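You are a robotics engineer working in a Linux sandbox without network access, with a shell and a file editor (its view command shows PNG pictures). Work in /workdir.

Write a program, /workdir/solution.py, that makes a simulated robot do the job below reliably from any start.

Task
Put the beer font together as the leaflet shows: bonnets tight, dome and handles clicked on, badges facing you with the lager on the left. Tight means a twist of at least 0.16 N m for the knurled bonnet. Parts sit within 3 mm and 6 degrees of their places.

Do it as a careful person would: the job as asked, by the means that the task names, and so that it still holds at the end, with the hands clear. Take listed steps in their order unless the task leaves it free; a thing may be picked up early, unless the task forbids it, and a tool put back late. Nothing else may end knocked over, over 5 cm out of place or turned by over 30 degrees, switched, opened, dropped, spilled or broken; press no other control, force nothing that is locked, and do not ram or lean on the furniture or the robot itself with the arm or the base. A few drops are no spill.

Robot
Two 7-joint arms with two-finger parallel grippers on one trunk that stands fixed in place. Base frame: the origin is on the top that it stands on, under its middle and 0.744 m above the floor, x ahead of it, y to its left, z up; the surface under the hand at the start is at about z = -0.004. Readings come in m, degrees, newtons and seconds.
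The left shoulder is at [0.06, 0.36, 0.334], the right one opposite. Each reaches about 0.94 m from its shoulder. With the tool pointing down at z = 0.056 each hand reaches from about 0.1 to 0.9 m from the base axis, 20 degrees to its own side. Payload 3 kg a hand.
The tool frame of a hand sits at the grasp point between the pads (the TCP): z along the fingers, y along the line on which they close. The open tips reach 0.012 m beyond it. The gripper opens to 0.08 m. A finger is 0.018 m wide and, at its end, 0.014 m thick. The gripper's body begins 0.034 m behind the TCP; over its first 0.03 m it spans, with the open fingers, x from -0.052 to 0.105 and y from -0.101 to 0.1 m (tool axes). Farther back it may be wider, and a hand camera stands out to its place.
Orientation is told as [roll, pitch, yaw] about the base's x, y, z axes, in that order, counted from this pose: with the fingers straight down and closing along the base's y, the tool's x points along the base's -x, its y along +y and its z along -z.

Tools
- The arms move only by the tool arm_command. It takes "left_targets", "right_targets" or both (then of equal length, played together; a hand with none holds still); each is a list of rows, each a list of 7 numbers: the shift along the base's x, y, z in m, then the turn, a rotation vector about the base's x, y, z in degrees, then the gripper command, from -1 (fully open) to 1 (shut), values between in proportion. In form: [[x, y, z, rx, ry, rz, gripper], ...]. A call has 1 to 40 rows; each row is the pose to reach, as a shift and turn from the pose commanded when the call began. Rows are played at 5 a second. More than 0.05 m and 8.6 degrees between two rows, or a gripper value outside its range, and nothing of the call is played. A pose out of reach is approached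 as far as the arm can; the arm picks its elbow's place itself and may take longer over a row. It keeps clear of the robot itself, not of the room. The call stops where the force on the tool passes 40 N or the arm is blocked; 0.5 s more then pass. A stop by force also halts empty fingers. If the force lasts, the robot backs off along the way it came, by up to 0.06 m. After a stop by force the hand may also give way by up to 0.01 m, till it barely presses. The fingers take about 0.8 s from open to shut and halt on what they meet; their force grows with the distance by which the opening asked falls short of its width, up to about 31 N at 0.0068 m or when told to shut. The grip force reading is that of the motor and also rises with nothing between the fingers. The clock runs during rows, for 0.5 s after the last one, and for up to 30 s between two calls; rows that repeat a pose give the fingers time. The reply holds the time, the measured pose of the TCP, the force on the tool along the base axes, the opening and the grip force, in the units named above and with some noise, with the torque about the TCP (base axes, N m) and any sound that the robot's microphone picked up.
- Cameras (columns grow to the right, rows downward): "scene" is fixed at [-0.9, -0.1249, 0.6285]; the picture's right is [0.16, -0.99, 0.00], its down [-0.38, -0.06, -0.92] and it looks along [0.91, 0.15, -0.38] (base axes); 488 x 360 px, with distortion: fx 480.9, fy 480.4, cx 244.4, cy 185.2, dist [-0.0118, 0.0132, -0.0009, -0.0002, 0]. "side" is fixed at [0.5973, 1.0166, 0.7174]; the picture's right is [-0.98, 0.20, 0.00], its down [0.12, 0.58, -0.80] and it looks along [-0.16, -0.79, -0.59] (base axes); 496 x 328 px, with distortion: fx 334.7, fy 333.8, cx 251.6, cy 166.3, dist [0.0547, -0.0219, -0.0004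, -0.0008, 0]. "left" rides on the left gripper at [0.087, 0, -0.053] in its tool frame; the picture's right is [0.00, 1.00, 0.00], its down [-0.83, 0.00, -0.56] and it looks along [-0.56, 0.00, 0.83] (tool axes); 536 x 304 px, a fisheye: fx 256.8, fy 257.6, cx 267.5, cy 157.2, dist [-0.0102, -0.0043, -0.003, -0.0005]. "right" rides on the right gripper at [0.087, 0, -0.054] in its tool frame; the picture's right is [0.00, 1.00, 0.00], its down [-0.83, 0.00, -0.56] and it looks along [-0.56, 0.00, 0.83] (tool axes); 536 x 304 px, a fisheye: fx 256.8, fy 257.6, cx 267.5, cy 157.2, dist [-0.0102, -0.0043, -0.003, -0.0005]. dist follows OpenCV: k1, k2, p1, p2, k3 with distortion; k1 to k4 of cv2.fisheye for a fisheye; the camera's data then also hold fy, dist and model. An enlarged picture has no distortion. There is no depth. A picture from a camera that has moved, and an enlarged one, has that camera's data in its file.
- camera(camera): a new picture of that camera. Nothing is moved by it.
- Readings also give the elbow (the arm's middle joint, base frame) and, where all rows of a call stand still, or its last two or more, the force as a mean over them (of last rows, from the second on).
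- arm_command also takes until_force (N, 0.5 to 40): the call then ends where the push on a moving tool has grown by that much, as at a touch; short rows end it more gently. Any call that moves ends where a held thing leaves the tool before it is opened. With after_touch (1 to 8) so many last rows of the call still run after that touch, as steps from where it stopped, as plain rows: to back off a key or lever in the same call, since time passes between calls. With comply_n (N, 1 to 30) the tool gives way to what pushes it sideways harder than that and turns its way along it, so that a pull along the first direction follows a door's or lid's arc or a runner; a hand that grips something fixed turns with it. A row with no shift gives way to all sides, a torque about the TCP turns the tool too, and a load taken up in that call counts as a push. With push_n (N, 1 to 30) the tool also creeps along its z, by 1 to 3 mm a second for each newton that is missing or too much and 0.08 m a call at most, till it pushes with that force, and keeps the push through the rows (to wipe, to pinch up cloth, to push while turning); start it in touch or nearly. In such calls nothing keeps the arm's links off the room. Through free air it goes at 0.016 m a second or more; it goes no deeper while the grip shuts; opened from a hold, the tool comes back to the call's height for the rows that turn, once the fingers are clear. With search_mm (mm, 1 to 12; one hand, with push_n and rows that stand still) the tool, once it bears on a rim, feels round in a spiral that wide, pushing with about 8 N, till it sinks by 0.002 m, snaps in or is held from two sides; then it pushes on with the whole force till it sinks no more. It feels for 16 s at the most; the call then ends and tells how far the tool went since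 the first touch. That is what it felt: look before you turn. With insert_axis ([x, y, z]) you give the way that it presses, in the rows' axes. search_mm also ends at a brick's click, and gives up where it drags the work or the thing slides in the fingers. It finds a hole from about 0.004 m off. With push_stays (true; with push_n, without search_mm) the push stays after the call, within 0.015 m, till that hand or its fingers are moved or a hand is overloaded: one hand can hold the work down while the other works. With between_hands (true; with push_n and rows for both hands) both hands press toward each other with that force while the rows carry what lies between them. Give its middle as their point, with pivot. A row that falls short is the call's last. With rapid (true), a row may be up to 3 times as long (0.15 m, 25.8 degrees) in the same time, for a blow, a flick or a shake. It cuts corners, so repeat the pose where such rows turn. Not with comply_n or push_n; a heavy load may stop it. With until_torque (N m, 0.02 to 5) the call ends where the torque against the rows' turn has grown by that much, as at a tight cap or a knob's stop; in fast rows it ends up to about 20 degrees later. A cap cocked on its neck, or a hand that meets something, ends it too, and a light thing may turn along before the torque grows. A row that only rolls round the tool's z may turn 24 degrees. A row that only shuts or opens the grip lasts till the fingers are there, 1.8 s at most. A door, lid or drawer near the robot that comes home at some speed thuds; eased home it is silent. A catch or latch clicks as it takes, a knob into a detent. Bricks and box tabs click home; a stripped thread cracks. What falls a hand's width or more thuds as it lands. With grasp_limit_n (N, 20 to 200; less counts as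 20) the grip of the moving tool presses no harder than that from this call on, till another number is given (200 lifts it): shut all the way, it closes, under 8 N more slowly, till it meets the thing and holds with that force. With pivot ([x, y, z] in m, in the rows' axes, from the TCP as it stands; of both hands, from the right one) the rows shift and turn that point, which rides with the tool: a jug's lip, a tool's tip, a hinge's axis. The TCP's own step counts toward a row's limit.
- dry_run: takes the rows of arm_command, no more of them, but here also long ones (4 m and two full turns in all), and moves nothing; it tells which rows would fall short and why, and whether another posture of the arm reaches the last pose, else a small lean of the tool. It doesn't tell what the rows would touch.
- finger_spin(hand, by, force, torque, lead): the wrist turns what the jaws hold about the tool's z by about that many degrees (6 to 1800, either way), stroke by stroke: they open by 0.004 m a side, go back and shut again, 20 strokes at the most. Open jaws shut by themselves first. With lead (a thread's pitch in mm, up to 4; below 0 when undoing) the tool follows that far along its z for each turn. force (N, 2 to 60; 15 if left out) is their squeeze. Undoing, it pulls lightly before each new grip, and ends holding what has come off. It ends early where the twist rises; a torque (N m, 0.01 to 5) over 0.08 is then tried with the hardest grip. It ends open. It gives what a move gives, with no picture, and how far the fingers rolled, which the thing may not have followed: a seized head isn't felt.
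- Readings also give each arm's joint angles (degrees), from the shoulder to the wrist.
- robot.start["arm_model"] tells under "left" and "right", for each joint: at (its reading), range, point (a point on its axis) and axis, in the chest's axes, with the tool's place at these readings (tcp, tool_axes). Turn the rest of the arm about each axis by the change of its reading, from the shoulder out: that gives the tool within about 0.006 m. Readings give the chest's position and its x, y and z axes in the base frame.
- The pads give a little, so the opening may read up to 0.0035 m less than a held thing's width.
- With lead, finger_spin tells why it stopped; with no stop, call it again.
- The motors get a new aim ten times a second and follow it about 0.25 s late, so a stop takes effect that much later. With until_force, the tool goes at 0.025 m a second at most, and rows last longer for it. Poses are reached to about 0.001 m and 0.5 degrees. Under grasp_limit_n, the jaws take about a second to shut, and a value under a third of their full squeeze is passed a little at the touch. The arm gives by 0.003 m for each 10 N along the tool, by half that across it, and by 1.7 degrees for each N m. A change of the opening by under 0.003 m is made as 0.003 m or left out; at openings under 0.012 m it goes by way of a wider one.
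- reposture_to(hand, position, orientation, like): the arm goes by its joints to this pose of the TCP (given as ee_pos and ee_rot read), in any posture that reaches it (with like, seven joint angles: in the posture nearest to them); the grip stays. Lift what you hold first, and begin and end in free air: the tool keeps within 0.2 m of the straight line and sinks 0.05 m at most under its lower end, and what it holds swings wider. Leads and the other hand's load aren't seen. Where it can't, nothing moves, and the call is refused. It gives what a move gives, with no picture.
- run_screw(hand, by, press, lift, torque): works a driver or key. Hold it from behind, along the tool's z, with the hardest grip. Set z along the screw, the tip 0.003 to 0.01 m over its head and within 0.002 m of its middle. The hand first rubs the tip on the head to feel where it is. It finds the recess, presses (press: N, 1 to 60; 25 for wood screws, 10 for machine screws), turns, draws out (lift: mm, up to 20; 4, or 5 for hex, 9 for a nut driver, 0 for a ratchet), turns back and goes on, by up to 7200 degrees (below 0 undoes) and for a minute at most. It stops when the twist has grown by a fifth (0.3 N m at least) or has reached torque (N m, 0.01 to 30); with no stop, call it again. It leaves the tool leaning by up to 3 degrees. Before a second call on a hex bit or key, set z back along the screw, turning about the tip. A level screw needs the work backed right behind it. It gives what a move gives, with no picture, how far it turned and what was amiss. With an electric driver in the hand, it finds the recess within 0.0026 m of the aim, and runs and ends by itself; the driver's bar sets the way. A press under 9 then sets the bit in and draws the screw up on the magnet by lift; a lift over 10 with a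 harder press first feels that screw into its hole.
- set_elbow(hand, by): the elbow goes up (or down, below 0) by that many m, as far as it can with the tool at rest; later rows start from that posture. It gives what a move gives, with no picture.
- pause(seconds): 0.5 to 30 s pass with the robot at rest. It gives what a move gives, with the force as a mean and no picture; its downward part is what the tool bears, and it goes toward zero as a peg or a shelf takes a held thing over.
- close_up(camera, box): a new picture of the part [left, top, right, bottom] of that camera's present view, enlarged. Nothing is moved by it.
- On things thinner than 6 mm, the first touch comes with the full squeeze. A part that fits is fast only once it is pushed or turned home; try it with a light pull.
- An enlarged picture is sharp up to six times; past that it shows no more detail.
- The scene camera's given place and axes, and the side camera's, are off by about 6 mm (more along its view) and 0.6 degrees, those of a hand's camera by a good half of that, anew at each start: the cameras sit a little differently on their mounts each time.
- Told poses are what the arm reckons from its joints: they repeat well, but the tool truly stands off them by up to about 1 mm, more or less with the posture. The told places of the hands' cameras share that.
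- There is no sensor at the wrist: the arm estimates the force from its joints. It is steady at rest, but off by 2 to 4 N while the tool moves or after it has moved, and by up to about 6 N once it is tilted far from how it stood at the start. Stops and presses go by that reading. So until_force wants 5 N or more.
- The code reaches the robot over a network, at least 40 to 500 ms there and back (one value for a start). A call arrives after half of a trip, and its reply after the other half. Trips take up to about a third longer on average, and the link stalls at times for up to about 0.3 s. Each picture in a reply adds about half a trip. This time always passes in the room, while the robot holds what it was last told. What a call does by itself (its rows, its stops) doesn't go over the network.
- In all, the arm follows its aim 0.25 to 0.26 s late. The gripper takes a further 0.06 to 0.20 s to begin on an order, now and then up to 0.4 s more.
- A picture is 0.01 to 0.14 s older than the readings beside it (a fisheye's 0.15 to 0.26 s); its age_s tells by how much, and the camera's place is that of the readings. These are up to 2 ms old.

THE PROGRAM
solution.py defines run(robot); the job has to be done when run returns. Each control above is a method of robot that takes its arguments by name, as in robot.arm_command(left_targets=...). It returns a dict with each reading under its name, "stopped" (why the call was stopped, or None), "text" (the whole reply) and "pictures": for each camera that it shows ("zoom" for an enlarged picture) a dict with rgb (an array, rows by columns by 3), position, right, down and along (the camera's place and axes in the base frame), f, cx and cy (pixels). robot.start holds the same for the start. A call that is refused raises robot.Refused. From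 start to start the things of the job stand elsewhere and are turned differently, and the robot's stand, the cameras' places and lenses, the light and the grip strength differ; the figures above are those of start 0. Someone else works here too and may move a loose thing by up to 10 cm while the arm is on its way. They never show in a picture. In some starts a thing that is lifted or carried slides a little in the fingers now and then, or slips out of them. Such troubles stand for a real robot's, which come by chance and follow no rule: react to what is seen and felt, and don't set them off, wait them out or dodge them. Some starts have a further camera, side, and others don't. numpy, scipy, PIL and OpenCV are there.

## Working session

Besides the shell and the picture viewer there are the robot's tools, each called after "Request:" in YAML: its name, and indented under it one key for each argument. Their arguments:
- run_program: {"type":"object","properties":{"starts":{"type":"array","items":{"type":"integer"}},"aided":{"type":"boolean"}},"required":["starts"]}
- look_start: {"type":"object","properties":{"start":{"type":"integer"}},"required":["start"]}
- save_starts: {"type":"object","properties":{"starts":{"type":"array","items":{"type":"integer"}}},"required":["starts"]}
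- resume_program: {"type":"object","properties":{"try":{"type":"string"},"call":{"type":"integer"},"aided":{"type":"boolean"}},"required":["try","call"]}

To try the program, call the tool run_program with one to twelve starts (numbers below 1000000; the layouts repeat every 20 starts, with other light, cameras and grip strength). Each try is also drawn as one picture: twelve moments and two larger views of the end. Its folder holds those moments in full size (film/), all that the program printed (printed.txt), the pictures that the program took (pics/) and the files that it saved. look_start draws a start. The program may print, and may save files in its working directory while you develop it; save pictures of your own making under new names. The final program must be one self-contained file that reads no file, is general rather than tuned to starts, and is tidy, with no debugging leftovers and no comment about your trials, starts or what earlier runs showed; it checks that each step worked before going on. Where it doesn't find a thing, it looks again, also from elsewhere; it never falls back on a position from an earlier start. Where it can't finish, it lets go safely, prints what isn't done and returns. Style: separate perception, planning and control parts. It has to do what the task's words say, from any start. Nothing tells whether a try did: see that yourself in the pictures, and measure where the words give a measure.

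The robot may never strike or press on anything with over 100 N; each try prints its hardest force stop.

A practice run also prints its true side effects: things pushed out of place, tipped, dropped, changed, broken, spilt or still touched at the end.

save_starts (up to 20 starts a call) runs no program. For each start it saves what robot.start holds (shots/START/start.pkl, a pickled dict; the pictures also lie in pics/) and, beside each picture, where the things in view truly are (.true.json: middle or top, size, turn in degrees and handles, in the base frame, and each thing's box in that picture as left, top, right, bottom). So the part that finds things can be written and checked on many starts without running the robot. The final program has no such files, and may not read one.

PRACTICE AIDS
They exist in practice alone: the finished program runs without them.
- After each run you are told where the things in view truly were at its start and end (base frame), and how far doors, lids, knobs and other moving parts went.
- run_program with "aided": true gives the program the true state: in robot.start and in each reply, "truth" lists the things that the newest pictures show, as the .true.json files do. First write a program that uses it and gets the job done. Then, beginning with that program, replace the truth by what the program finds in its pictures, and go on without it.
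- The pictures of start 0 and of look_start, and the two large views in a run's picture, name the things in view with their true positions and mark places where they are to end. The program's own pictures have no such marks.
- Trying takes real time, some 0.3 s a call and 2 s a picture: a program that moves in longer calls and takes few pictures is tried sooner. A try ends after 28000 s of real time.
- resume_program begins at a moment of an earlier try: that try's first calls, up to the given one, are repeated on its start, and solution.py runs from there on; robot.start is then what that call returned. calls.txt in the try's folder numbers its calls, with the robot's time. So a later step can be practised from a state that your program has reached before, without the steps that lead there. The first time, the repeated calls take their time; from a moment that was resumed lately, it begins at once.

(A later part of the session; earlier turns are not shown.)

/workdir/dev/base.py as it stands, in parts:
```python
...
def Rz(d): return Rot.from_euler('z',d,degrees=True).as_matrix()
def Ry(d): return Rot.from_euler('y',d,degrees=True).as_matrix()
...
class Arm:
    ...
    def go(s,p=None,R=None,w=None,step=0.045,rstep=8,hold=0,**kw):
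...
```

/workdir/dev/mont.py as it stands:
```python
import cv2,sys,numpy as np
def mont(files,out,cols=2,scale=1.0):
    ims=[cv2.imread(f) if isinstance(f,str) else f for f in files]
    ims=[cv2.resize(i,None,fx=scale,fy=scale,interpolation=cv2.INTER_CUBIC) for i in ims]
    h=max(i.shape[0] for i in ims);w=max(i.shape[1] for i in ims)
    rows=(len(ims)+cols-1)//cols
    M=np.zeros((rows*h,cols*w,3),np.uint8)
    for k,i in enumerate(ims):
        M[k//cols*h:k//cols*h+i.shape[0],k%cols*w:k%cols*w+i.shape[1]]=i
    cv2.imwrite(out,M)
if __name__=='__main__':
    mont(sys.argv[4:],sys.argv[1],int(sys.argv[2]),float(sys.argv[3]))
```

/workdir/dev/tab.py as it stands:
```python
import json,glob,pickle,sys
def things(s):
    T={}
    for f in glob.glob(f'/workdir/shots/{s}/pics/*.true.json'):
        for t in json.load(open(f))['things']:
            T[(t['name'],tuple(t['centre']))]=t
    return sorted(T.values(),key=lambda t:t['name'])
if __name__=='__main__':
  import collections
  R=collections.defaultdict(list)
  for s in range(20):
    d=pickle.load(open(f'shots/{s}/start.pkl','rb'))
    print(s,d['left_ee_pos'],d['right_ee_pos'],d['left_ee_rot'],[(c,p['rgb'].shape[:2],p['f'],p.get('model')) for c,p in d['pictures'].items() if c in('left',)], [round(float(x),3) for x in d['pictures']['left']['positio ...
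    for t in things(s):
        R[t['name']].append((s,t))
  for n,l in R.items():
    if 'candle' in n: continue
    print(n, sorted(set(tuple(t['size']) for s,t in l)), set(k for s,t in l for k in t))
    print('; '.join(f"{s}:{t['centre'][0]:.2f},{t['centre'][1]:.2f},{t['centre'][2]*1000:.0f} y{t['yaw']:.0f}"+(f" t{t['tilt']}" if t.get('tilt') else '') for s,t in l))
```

View /workdir/runs/002_start8/film.png

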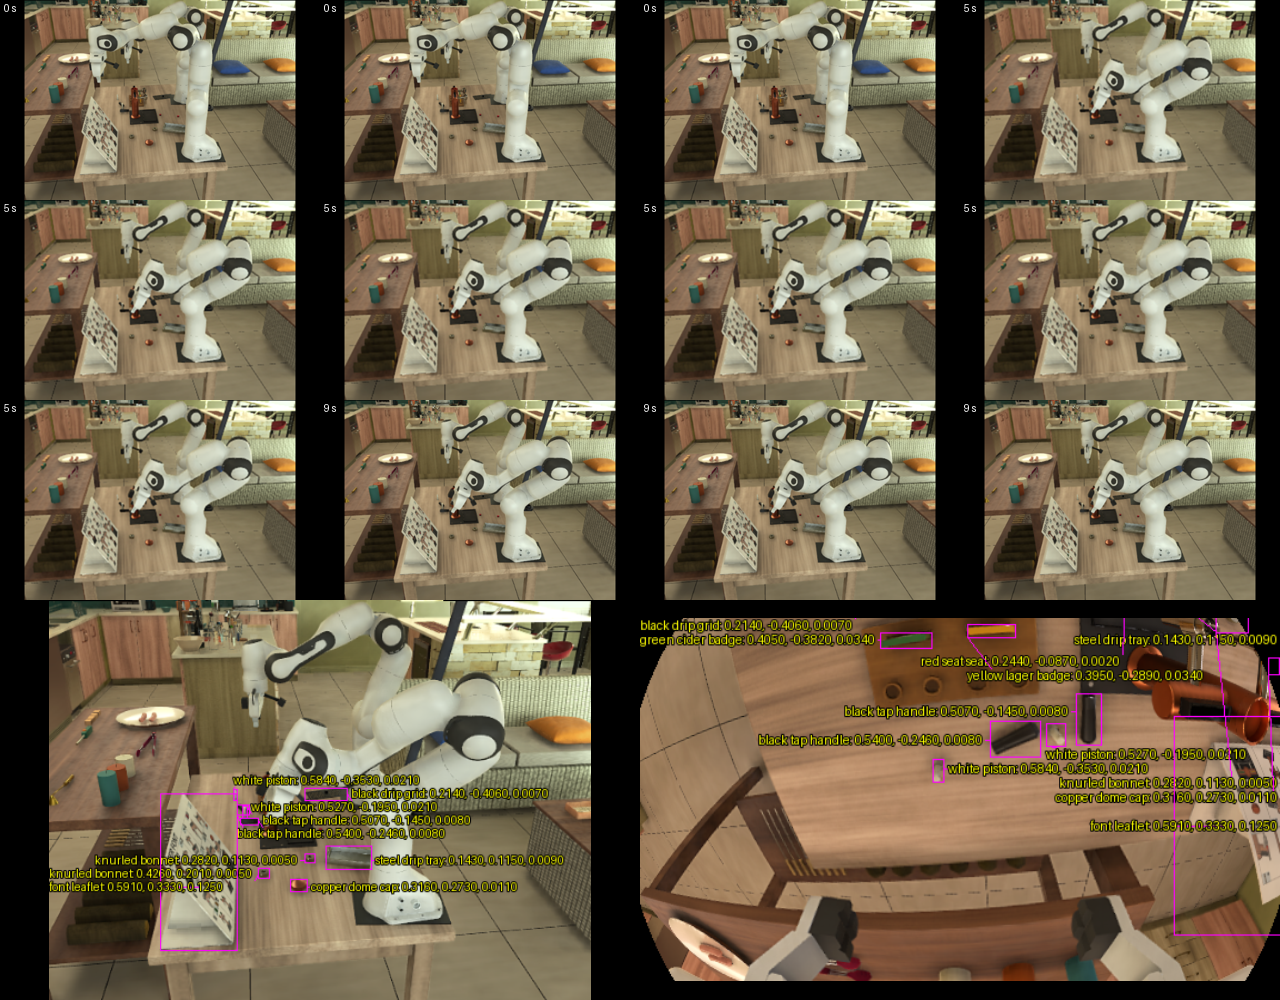

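```bash
cd /workdir; cat > dev/st.py <<'E'
import cv2,json,glob,numpy as np
F=1500;W,H=2300,1700
M=np.zeros((H,W,3),np.uint8)
for f in sorted(glob.glob('runs/002_start8/pics/*zoom.png')):
    j=json.load(open(f[:-3]+'json'));im=cv2.imread(f);s=F/j['f']
    print(j['f'],j['cx'],j['cy'],j['along'],im.shape)
    A=np.array([[s,0,W/2-s*j['cx']],[0,s,H/2-s*j['cy']]])
    w=cv2.warpAffine(im,A,(W,H),flags=cv2.INTER_CUBIC);m=cv2.warpAffine(np.ones(im.shape[:2],np.uint8),A,(W,H),flags=cv2.INTER_NEAREST)
    m=cv2.erode(m,np.ones((5,5)))
    M[m>0]=w[m>0]
cv2.imwrite('v/a.png',M[::-1,::-1])
E
python3 dev/st.py
```

```text
974.5 758.9 601.9 [0.8798, 0.0945, -0.4659] (536, 536, 3)
1092.2 784.7 253.5 [0.8797, 0.0945, -0.4661] (536, 536, 3)
961.8 756.5 -89.0 [0.8797, 0.0946, -0.4661] (536, 536, 3)
1240.8 418.1 649.3 [0.8797, 0.0946, -0.4661] (536, 536, 3)
1326.2 418.2 252.4 [0.8797, 0.0945, -0.4661] (536, 536, 3)
1230.5 418.4 -141.7 [0.8797, 0.0946, -0.466] (536, 536, 3)
1193.8 -11.8 643.5 [0.8797, 0.0945, -0.4661] (536, 536, 3)
1280.5 -12.7 252.6 [0.8797, 0.0946, -0.4661] (536, 536, 3)
1182.9 -11.8 -135.0 [0.8797, 0.0945, -0.4661] (536, 536, 3)
850.2 -284.6 577.0 [0.8797, 0.0946, -0.466] (536, 536, 3)
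973.6 -324.4 254.6 [0.8797, 0.0946, -0.4661] (536, 536, 3)
836.5 -280.5 -61.6 [0.8797, 0.0945, -0.466] (536, 536, 3)
```

View /workdir/v/a.png

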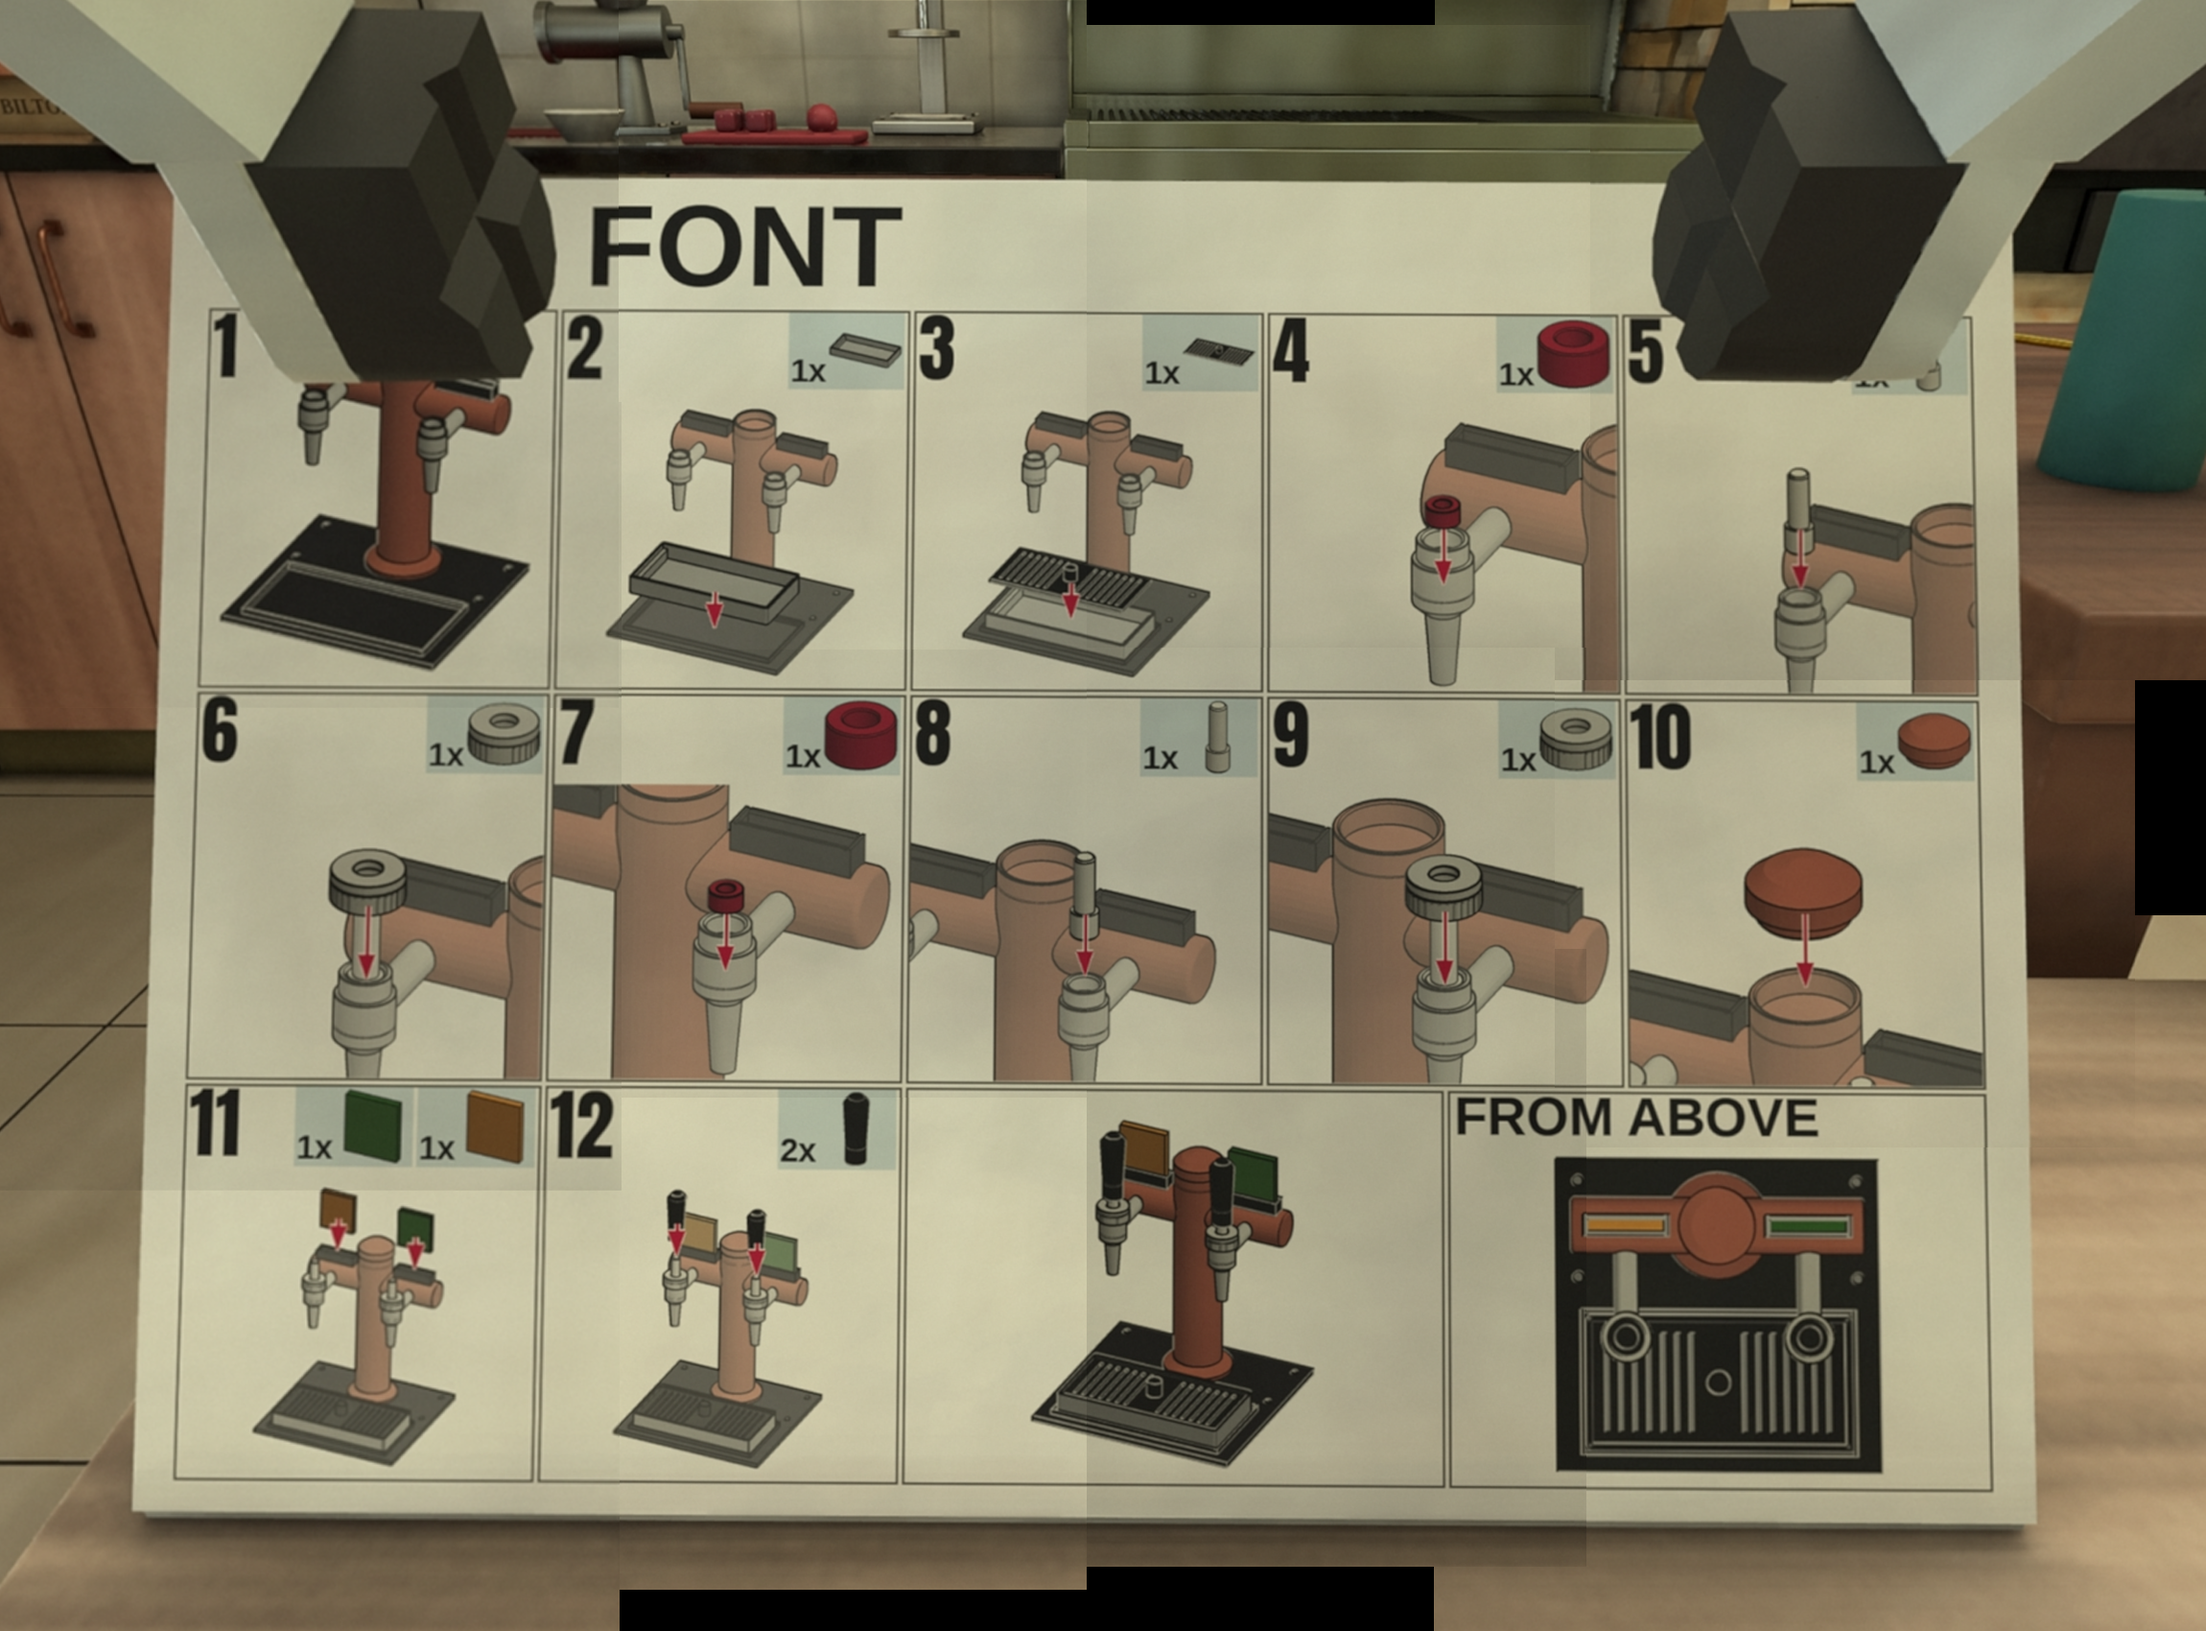

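Request:
save_starts:
  starts: [20,40,24,44,28,48,25,45,1008,999999]

```text
shots/20: start.pkl, pics/000_scene.true.json, pics/000_right.true.json, pics/000_left.true.json, pics/000_side.true.json
shots/40: start.pkl, pics/000_scene.true.json, pics/000_right.true.json, pics/000_left.true.json, pics/000_side.true.json
shots/24: start.pkl, pics/000_scene.true.json, pics/000_right.true.json, pics/000_left.true.json, pics/000_side.true.json
shots/44: start.pkl, pics/000_scene.true.json, pics/000_right.true.json, pics/000_left.true.json, pics/000_side.true.json
shots/28: start.pkl, pics/000_scene.true.json, pics/000_right.true.json, pics/000_left.true.json, pics/000_side.true.json
shots/48: start.pkl, pics/000_scene.true.json, pics/000_right.true.json, pics/000_left.true.json, pics/000_side.true.json
shots/25: start.pkl, pics/000_scene.true.json, pics/000_right.true.json, pics/000_left.true.json, pics/000_side.true.json
shots/45: start.pkl, pics/000_scene.true.json, pics/000_right.true.json, pics/000_left.true.json, pics/000_side.true.json
shots/1008: start.pkl, pics/000_scene.true.json, pics/000_right.true.json, pics/000_left.true.json, pics/000_side.true.json
shots/999999: start.pkl, pics/000_scene.true.json, pics/000_right.true.json, pics/000_left.true.json, pics/000_side.true.json
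```

```bash
cd /workdir; cat > dev/t2.py <<'E'
from tab import things
import pickle
for s in [0,20,40,4,24,44,5,25,45,8,28,48,1008,19,999999]:
    d=pickle.load(open(f'shots/{s}/start.pkl','rb'))
    print(s,d['left_ee_pos'],[(c,p['rgb'].shape[:2],p['f']) for c,p in d['pictures'].items()], d['pictures']['scene']['position'])
    print('   ','; '.join(f"{t['name'].split()[-1]} {t['centre']} {t['size'][0]} y{t['yaw']:.0f}"+(f" t{t['tilt']}" if t.get('tilt') else '') for t in things(s) if t['name'].split()[-1] in('tray','handle','piston')))
E
python3 dev/t2.py
cat > dev/e2.py <<'E'
import time
def run(robot):
    L=Arm(robot,'left');Rr=Arm(robot,'right')
    t=time.time()
    o=L.go([0.35,0.25,0.42],Rz(-30)@Ry(25));print(o['left_joint angles'],o['left_ee_pos'],o['left_ee_rot'],time.time()-t,o['time'])
    robot.camera(camera='left');print(time.time()-t)
    o=robot.close_up(camera='left',box=[116,0,420,304]);print(time.time()-t,o['text'],{k:(v.shape if k=='rgb' else v) for k,v in o['pictures']['zoom'].items()})
    o=robot.close_up(camera='left',box=[0,0,536,304]);print(time.time()-t,o['text'],{k:(v.shape if k=='rgb' else v) for k,v in o['pictures']['zoom'].items()})
    o=robot.close_up(camera='left',box=[60,0,280,220]);print(time.time()-t,o['text'],{k:(v.shape if k=='rgb' else v) for k,v in o['pictures']['zoom'].items()})
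    o=Rr.go([0.40,-0.25,0.42],Rz(20)@Ry(34));print(o['right_joint angles'],o['right_ee_pos'],o['right_ee_rot'],time.time()-t,o['time'])
    robot.camera(camera='right')
    o=robot.dry_run(right_targets=[[-0.19,-0.15,-0.2,0,-34,0,-1],[-0.19,-0.15,-0.4,0,-34,0,-1]]);print(o,time.time()-t)
    o=robot.dry_run(right_targets=[[0,0.5,0,0,0,0,-1]]);print(o,time.time()-t)
    o=robot.dry_run(right_targets=[[0,0.05,0,0,0,0,-1]]);print(o,time.time()-t)
    o=robot.dry_run(right_targets=[[-0.1,0.25,-0.2,0,-34,0,-1],[-0.4,0.25,-0.2,0,-34,0,-1]]);print(o,time.time()-t)
    robot.close_up(camera='side',box=[200,120,420,260])
    robot.close_up(camera='scene',box=[230,0,400,200])
E
cat dev/base.py dev/e2.py > solution.py
```

```text
0 [0.479, 0.3373, 0.4072] [('scene', (360, 488), 480.9), ('right', (304, 536), 256.8), ('left', (304, 536), 256.8), ('side', (328, 496), 334.7)] [-0.9    -0.1249  0.6285]
    handle [0.212, -0.089, 0.013] 0.026 y16 t98; handle [0.149, -0.197, 0.008] 0.026 y105 t87; tray [0.437, 0.467, 0.008] 0.181 y157; piston [0.336, -0.084, 0.021] 0.016 y-158; piston [0.122, -0.078, 0.031] 0.016 y108
20 [0.478, 0.4279, 0.3875] [('scene', (360, 488), 368.1), ('right', (304, 536), 256.8), ('left', (304, 536), 256.8), ('side', (328, 496), 309.6)] [-0.6308  0.2012  0.4725]
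    handle [0.212, -0.089, 0.013] 0.026 y16 t98; handle [0.149, -0.197, 0.008] 0.026 y105 t87; tray [0.437, 0.467, 0.008] 0.181 y157; piston [0.336, -0.084, 0.021] 0.016 y-158; piston [0.122, -0.078, 0.031] 0.016 y108
40 [0.5431, 0.4066, 0.4136] [('scene', (360, 488), 413.9), ('right', (304, 536), 256.8), ('left', (304, 536), 256.8), ('side', (328, 496), 385.4)] [0.7002 1.113  0.4541]
    handle [0.212, -0.089, 0.013] 0.026 y16 t98; handle [0.149, -0.197, 0.008] 0.026 y105 t87; tray [0.437, 0.467, 0.008] 0.181 y157; piston [0.336, -0.084, 0.021] 0.016 y-158; piston [0.122, -0.078, 0.031] 0.016 y108
4 [0.5255, 0.4077, 0.3725] [('scene', (360, 488), 395.2), ('right', (304, 536), 256.8), ('left', (304, 536), 256.8), ('side', (328, 496), 375.4)] [-0.4616 -0.4334  0.405 ]
    handle [0.256, 0.018, 0.007] 0.024 y-3 t87; handle [0.432, -0.183, 0.001] 0.024 y-20 t88; tray [0.144, 0.19, 0.001] 0.169 y92; piston [0.513, -0.027, 0.014] 0.015 y-157; piston [0.445, -0.032, 0.014] 0.015 y-147
24 [0.5579, 0.3489, 0.4201] [('scene', (360, 488), 449.4), ('right', (304, 536), 256.8), ('left', (304, 536), 256.8), ('side', (328, 496), 437.6)] [0.2477 1.036  0.4741]
    handle [0.256, 0.018, 0.007] 0.024 y-3 t87; handle [0.432, -0.183, 0.001] 0.024 y-20 t88; tray [0.144, 0.19, 0.001] 0.169 y92; piston [0.513, -0.027, 0.014] 0.015 y-157; piston [0.445, -0.032, 0.014] 0.015 y-147
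44 [0.4024, 0.3214, 0.4151] [('scene', (360, 488), 416.0), ('right', (304, 536), 256.8), ('left', (304, 536), 256.8), ('side', (328, 496), 404.0)] [0.2898 0.9936 0.4716]
    handle [0.256, 0.018, 0.007] 0.024 y-3 t87; handle [0.432, -0.183, 0.001] 0.024 y-20 t88; tray [0.144, 0.191, 0.001] 0.169 y92; piston [0.513, -0.027, 0.014] 0.015 y-157; piston [0.445, -0.032, 0.014] 0.015 y-147
5 [0.6284, 0.1062, 0.3489] [('scene', (360, 488), 377.8), ('right', (304, 536), 256.8), ('left', (304, 536), 256.8), ('side', (328, 496), 327.8)] [-0.014  -0.9376  0.3644]
    handle [0.549, -0.291, 0.005] 0.026 y-16 t87; handle [0.566, -0.374, 0.005] 0.026 y26 t87; tray [0.244, 0.148, 0.005] 0.181 y-85; piston [0.33, -0.285, 0.001] 0.016 y100 t93; piston [0.277, -0.282, 0.001] 0.016 y-26 t94
25 [0.6482, 0.1191, 0.4463] [('scene', (360, 488), 349.1), ('right', (304, 536), 256.8), ('left', (304, 536), 256.8), ('side', (328, 496), 437.6)] [-0.0112 -0.885   0.5338]
    handle [0.549, -0.291, 0.005] 0.026 y-16 t87; handle [0.566, -0.374, 0.005] 0.026 y26 t87; tray [0.244, 0.148, 0.005] 0.181 y-85; piston [0.33, -0.285, 0.001] 0.016 y100 t93; piston [0.277, -0.282, 0.001] 0.016 y-26 t94
45 [0.4801, 0.0717, 0.4212] [('scene', (360, 488), 373.2), ('right', (304, 536), 256.8), ('left', (304, 536), 256.8), ('side', (328, 496), 437.6)] [-0.0271 -0.908   0.5726]
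    handle [0.549, -0.291, 0.005] 0.026 y-16 t87; handle [0.566, -0.374, 0.005] 0.026 y26 t87; tray [0.244, 0.148, 0.005] 0.181 y-85; piston [0.33, -0.285, 0.001] 0.016 y100 t93; piston [0.277, -0.282, 0.001] 0.016 y-26 t94
8 [0.5873, 0.182, 0.3907] [('scene', (360, 488), 480.9), ('right', (304, 536), 256.8), ('left', (304, 536), 256.8), ('side', (328, 496), 413.1)] [0.2731 1.6055 0.9121]
    handle [0.507, -0.145, 0.008] 0.024 y105 t87; handle [0.54, -0.246, 0.008] 0.024 y22 t87; tray [0.143, 0.115, 0.009] 0.168 y-13; piston [0.527, -0.195, 0.021] 0.015 y54; piston [0.584, -0.353, 0.021] 0.015 y52
28 [0.5383, 0.1874, 0.3866] [('scene', (360, 488), 416.4), ('right', (304, 536), 256.8), ('left', (304, 536), 256.8), ('side', (328, 496), 393.5)] [ 0.9827 -0.591   0.5816]
    handle [0.507, -0.145, 0.008] 0.024 y105 t87; handle [0.54, -0.246, 0.008] 0.024 y22 t87; tray [0.143, 0.115, 0.009] 0.168 y-13; piston [0.527, -0.195, 0.021] 0.015 y54; piston [0.584, -0.353, 0.021] 0.015 y52
48 [0.6129, 0.1011, 0.3551] [('scene', (360, 488), 480.9), ('right', (304, 536), 256.8), ('left', (304, 536), 256.8), ('side', (328, 496), 395.3)] [ 1.0179 -1.0392  0.6504]
    handle [0.507, -0.145, 0.008] 0.024 y105 t87; handle [0.54, -0.246, 0.008] 0.024 y22 t87; tray [0.143, 0.115, 0.009] 0.168 y-13; piston [0.527, -0.195, 0.021] 0.015 y54; piston [0.584, -0.353, 0.021] 0.015 y52
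1008 [0.5157, 0.1007, 0.3856] [('scene', (360, 488), 331.7), ('right', (304, 536), 256.8), ('left', (304, 536), 256.8), ('side', (328, 496), 437.6)] [0.6507 0.8182 0.6377]
    handle [0.507, -0.145, 0.008] 0.024 y105 t87; handle [0.54, -0.246, 0.008] 0.024 y22 t87; tray [0.143, 0.115, 0.009] 0.168 y-13; piston [0.527, -0.195, 0.021] 0.015 y54; piston [0.584, -0.353, 0.021] 0.015 y52
19 [0.4767, 0.2346, 0.3761] [('scene', (360, 488), 378.6), ('right', (304, 536), 256.8), ('left', (304, 536), 256.8), ('side', (328, 496), 350.5)] [ 1.2384 -0.2495  0.4062]
    handle [0.477, -0.162, 0.008] 0.027 y67 t98; handle [0.504, -0.291, 0.003] 0.027 y137 t88; tray [0.299, 0.411, 0.003] 0.185 y179; piston [0.434, -0.309, 0.027] 0.017 y143; piston [0.519, -0.04, 0.017] 0.017 y-84
999999 [0.5613, 0.3736, 0.4099] [('scene', (360, 488), 435.6), ('right', (304, 536), 256.8), ('left', (304, 536), 256.8), ('side', (328, 496), 385.5)] [0.2384 1.1017 0.43  ]
    handle [0.477, -0.162, 0.008] 0.027 y67 t98; handle [0.504, -0.291, 0.003] 0.027 y137 t88; tray [0.299, 0.411, 0.003] 0.185 y179; piston [0.434, -0.309, 0.027] 0.017 y143; piston [0.519, -0.04, 0.017] 0.017 y-84
```

Request:
run_program:
  starts: [8]

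```text
start 8: the program ran to its end; ended at 7 s after 13 calls; force stops 0; side effects: none; picture: runs/004_start8/film.png
truly, at the start (base frame, m): steel drip tray middle [0.143, 0.115, 0.009], turned -13.0 degrees; black drip grid middle [0.214, -0.406, 0.007], turned -164.0 degrees; red seat seal middle [0.244, -0.087, 0.002], turned -150.0 degrees; white piston middle [0.527, -0.195, 0.021], turned 54.0 degrees; yellow lager badge middle [0.395, -0.289, 0.034], turned -84.0 degrees; red seat seal middle [0.116, -0.065, 0.002], turned -79.0 degrees; white piston middle [0.584, -0.353, 0.021], turned 52.0 degrees; green cider badge middle [0.405, -0.382, 0.034], turned -84.0 degrees; knurled bonnet middle [0.282, 0.113, 0.005], turned 166.0 degrees; black tap handle middle [0.507, -0.145, 0.008], turned 105.0 degrees; knurled bonnet middle [0.426, 0.201, 0.005], turned -112.0 degrees; black tap handle middle [0.54, -0.246, 0.008], turned 22.0 degrees; copper dome cap middle [0.316, 0.273, 0.011], turned 99.0 degrees; font leaflet middle [0.591, 0.333, 0.125], turned -84.0 degrees
truly, at the end (base frame, m): steel drip tray middle [0.143, 0.115, 0.009], turned -13.0 degrees; black drip grid middle [0.214, -0.406, 0.007], turned -164.0 degrees; red seat seal middle [0.244, -0.087, 0.002], turned -150.0 degrees; white piston middle [0.527, -0.195, 0.021], turned 54.0 degrees; yellow lager badge middle [0.395, -0.289, 0.034], turned -84.0 degrees; red seat seal middle [0.116, -0.065, 0.002], turned -79.0 degrees; white piston middle [0.584, -0.353, 0.021], turned 52.0 degrees; green cider badge middle [0.405, -0.382, 0.034], turned -84.0 degrees; knurled bonnet middle [0.282, 0.113, 0.005], turned 166.0 degrees; black tap handle middle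 [0.507, -0.145, 0.008], turned 105.0 degrees; knurled bonnet middle [0.426, 0.201, 0.005], turned -112.0 degrees; black tap handle middle [0.54, -0.246, 0.008], turned 22.0 degrees; copper dome cap middle [0.316, 0.273, 0.011], turned 99.0 degrees; font leaflet middle [0.591, 0.333, 0.125], turned -84.0 degrees
9 times; it has an f, cx and cy of its own {'position': array([0.3016, 0.2771, 0.5048]), 'right': array([0.4978, 0.8673, 0.0019]), 'down': array([ 0.8559, -0.4917,  0.1604]), 'along': array([ 0.14  , -0.0782, -0.987 ]), 'f': 331.5, 'cx': 266.5, 'cy': 280.3, 'age_s': 0.18, 'rgb': (536, 536, 3)}
3.358588695526123 0.49 times; it has an f, cx and cy of its own {'position': array([0.3017, 0.2771, 0.5048]), 'right': array([0.4978, 0.8673, 0.0019]), 'down': array([ 0.8559, -0.4916,  0.1604]), 'along': array([ 0.1401, -0.0782, -0.987 ]), 'f': 125.0, 'cx': 267.8, 'cy': 267.8, 'age_s': 0.162, 'rgb': (536, 536, 3)}
4.017502784729004 1.50 times; it has an f, cx and cy of its own {'position': array([0.3017, 0.2771, 0.5048]), 'right': array([0.4978, 0.8673, 0.0019]), 'down': array([ 0.8559, -0.4916,  0.1605]), 'along': array([ 0.1401, -0.0783, -0.987 ]), 'f': 384.1, 'cx': 514.2, 'cy': 398.5, 'age_s': 0.167, 'rgb': (536, 536, 3)}
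[7.0, -13.5, 10.3, 118.3, 0.4, 109.0, -3.5] [0.3999, -0.2504, 0.4197] [-0.1, 34.1, 19.8] 5.144243001937866 5.1
{'stopped': None, 'text': "right hand would fall short: row 1, 2 (row 1: the arm would meet the robot's body; short by 0.076 m and 8.0 degrees; no clear posture reaches the last pose from here; it does with the tool turned by [14.0, 26.0, -5.0] degrees about the base axes)", 'right hand would fall short': "row 1, 2 (row 1: the arm would meet the robot's body; short by 0.076 m and 8.0 degrees; no clear posture reaches the last pose from here; it does with the tool turned by [14.0, 26.0, -5.0] degrees about the base axes)", 'pictures': {}} 6.476244926452637
{'stopped': None, 'text': 'right hand would fall short: row 1 (row 1: the arm would meet the other arm; short by 0.138 m and 0.0 degrees; no clear posture reaches the last pose from here)', 'right hand would fall short': 'row 1 (row 1: the arm would meet the other arm; short by 0.138 m and 0.0 degrees; no clear posture reaches the last pose from here)', 'pictures': {}} 6.833256006240845
{'stopped': None, 'text': 'every row is in reach', 'every row is in reach': '', 'pictures': {}} 6.999430418014526
{'stopped': None, 'text': "right hand would fall short: row 2 (row 2: the arm would meet the robot's body; short by 0.09 m and 0.0 degrees; no clear posture reaches the last pose from here)", 'right hand would fall short': "row 2 (row 2: the arm would meet the robot's body; short by 0.09 m and 0.0 degrees; no clear posture reaches the last pose from here)", 'pictures': {}} 7.394766330718994
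```

```bash
cd /workdir; head -c 400 runs/004_start8/printed.txt; ls runs/004_start8/pics/*.png; python3 dev/mont.py v/a.png 3 1.2 runs/004_start8/pics/0{02_left,03_zoom,05_zoom,07_right,12_zoom,13_zoom}.png
```

```text
[14.2, -28.5, 7.2, 131.4, -0.9, 101.3, -10.1] [0.3496, 0.2494, 0.4199] [0.0, 24.8, -29.9] 1.1520485877990723 1.9
1.9571928977966309
2.685688018798828 1.29 times; it has an f, cx and cy of its own {'position': array([0.3016, 0.2771, 0.5048]), 'right': array([0.4978, 0.8673, 0.0019]), 'down': array([ 0.8559, -0.4917,  0.1604]), 'along': array([ 0.14  , -0.0782, -0.987 ]), 'f': 331.5, 'cx': 266.5, 'cruns/004_start8/pics/000_left.png
runs/004_start8/pics/000_right.png
runs/004_start8/pics/000_scene.png
runs/004_start8/pics/000_side.png
runs/004_start8/pics/002_left.png
runs/004_start8/pics/003_zoom.png
runs/004_start8/pics/004_zoom.png
runs/004_start8/pics/005_zoom.png
runs/004_start8/pics/008_right.png
runs/004_start8/pics/013_zoom.png
runs/004_start8/pics/014_zoom.png[ WARN:0@0.028] global loadsave.cpp:275 findDecoder imread_('runs/004_start8/pics/007_right.png'): can't open/read file: check file path/integrity
[ WARN:0@0.028] global loadsave.cpp:275 findDecoder imread_('runs/004_start8/pics/012_zoom.png'): can't open/read file: check file path/integrity
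Traceback (most recent call last):
  File "/workdir/dev/mont.py", line 12, in <module>
    mont(sys.argv[4:],sys.argv[1],int(sys.argv[2]),float(sys.argv[3]))
    ~~~~^^^^^^^^^^^^^^^^^^^^^^^^^^^^^^^^^^^^^^^^^^^^^^^^^^^^^^^^^^^^^^
  File "/workdir/dev/mont.py", line 4, in mont
    ims=[cv2.resize(i,None,fx=scale,fy=scale,interpolation=cv2.INTER_CUBIC) for i in ims]
         ~~~~~~~~~~^^^^^^^^^^^^^^^^^^^^^^^^^^^^^^^^^^^^^^^^^^^^^^^^^^^^^^^^
cv2.error: OpenCV(4.12.0) /io/opencv/modules/imgproc/src/resize.cpp:4208: error: (-215:Assertion failed) !ssize.empty() in function 'resize'
```

View /workdir/v/a.png

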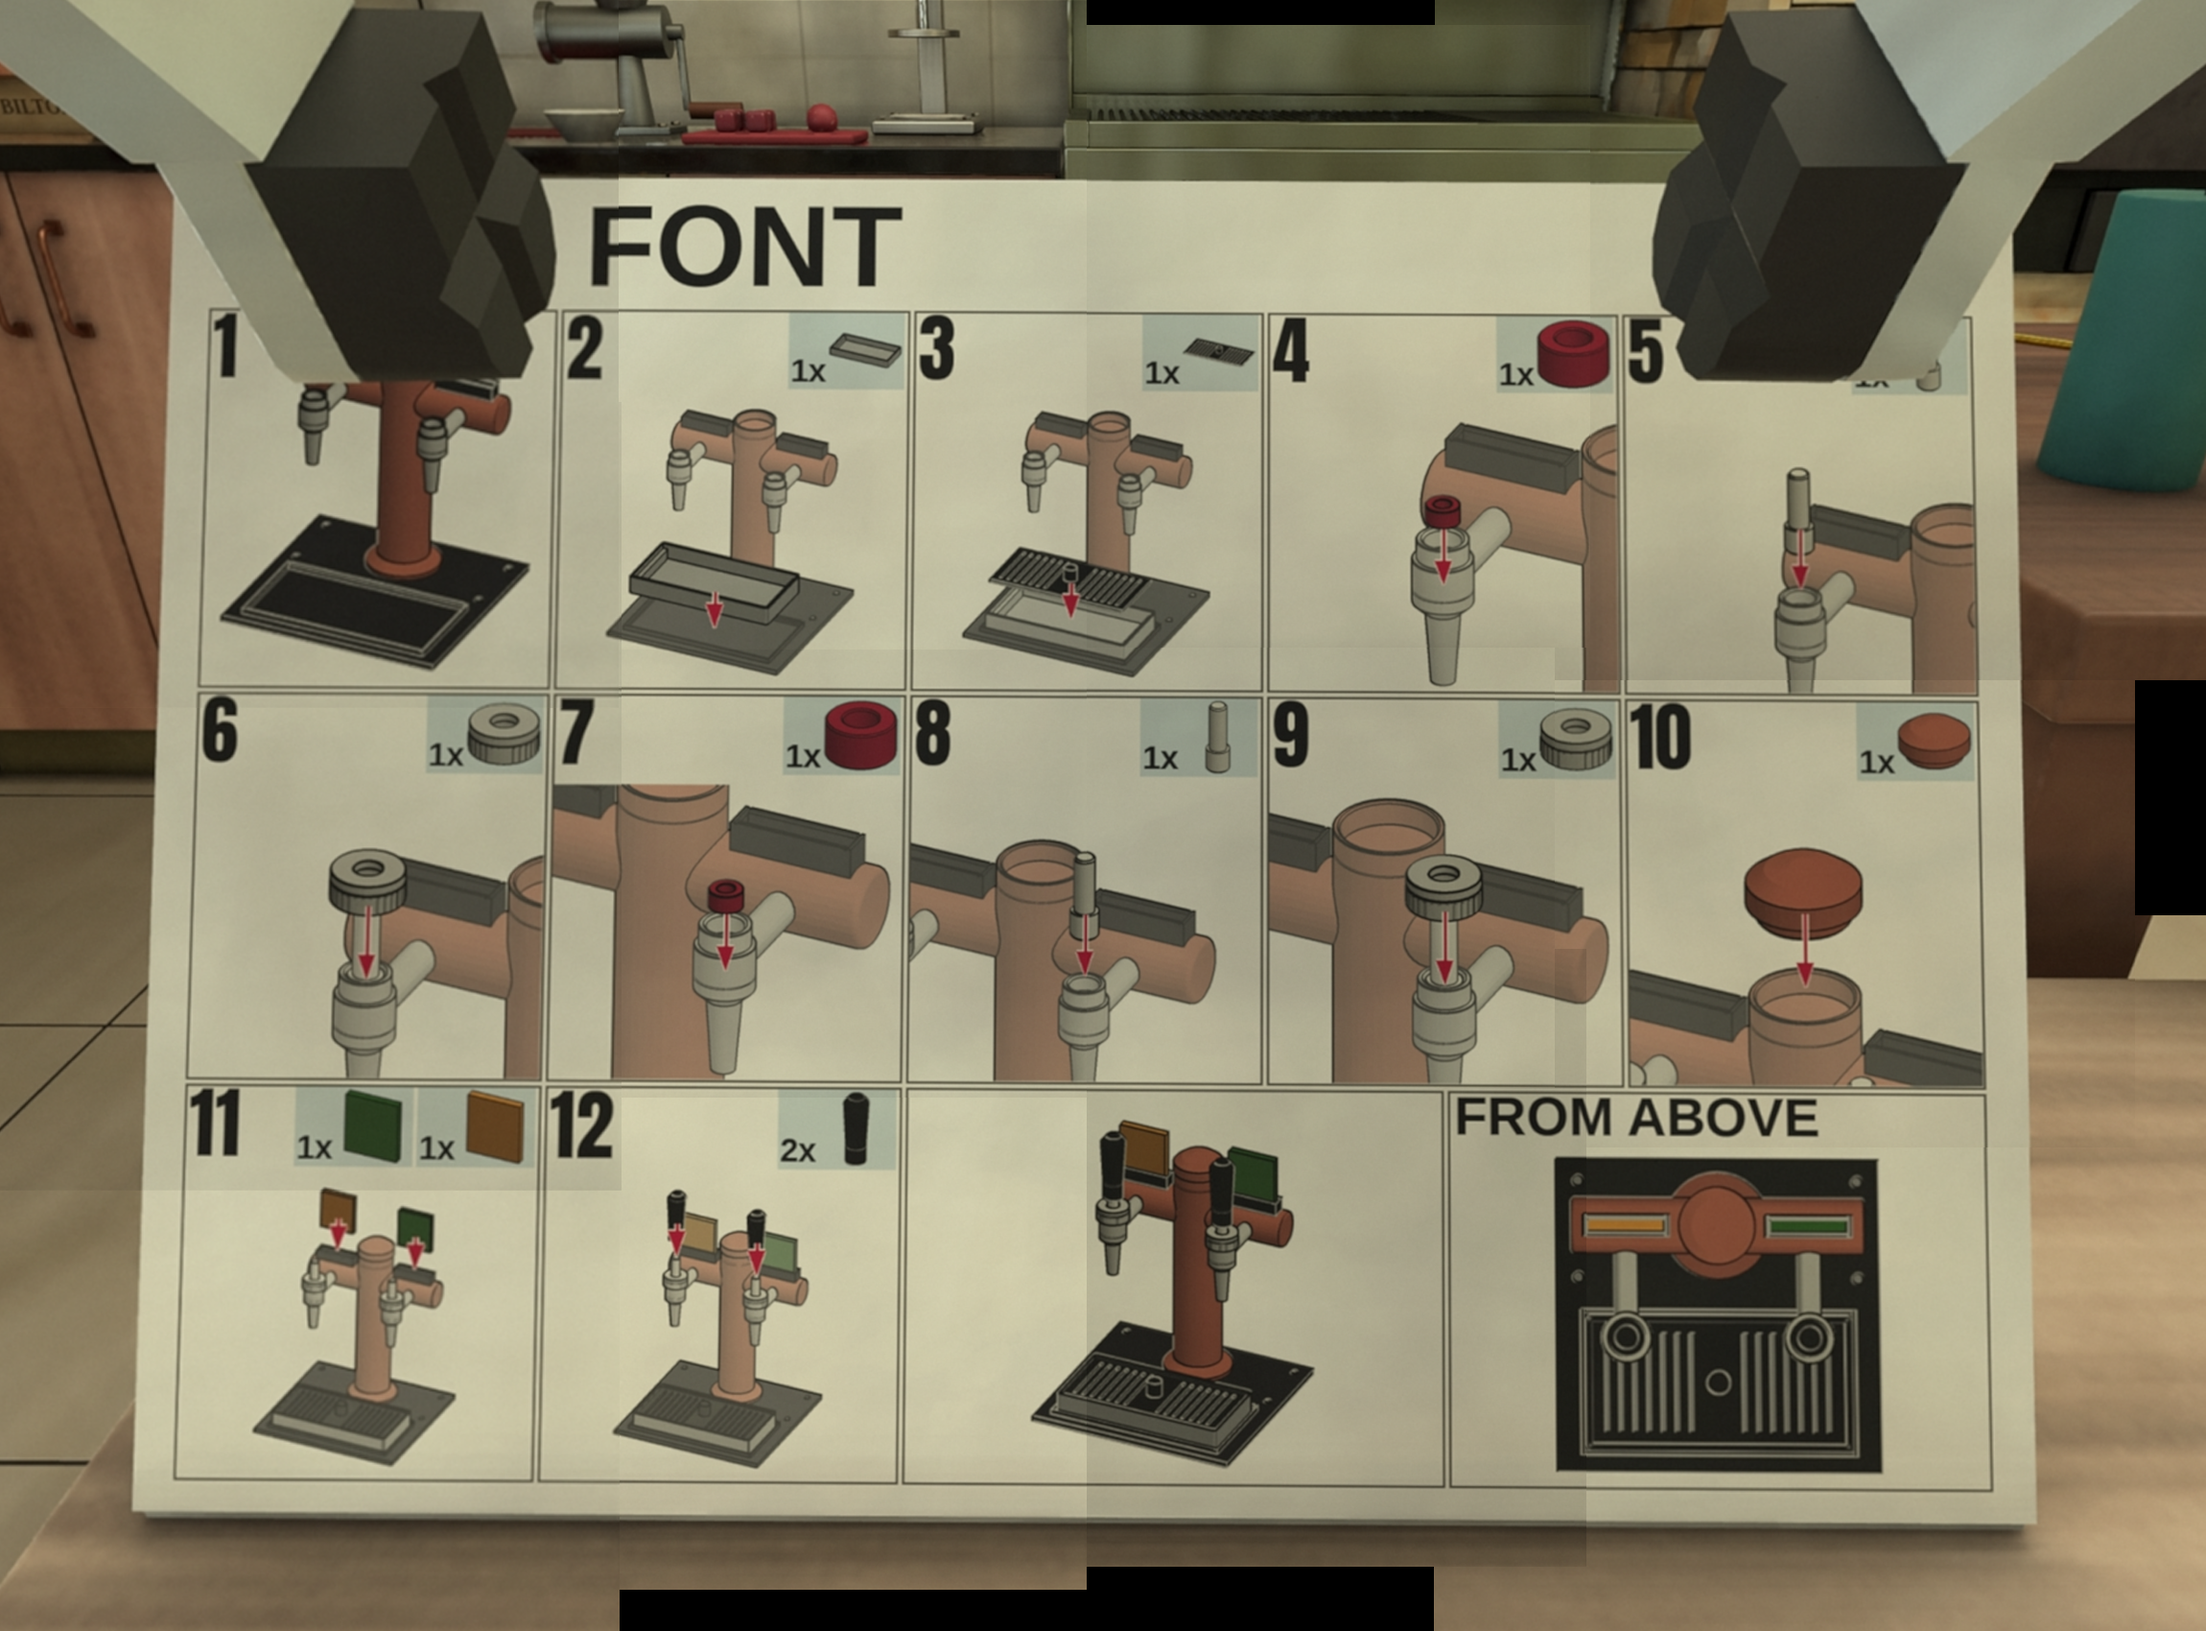

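```bash
cd /workdir; rm v/*.png; python3 dev/mont.py v/a.png 3 1.0 runs/004_start8/pics/0{02_left,03_zoom,04_zoom,08_right,05_zoom,13_zoom}.png
```

```text
(no output)
```

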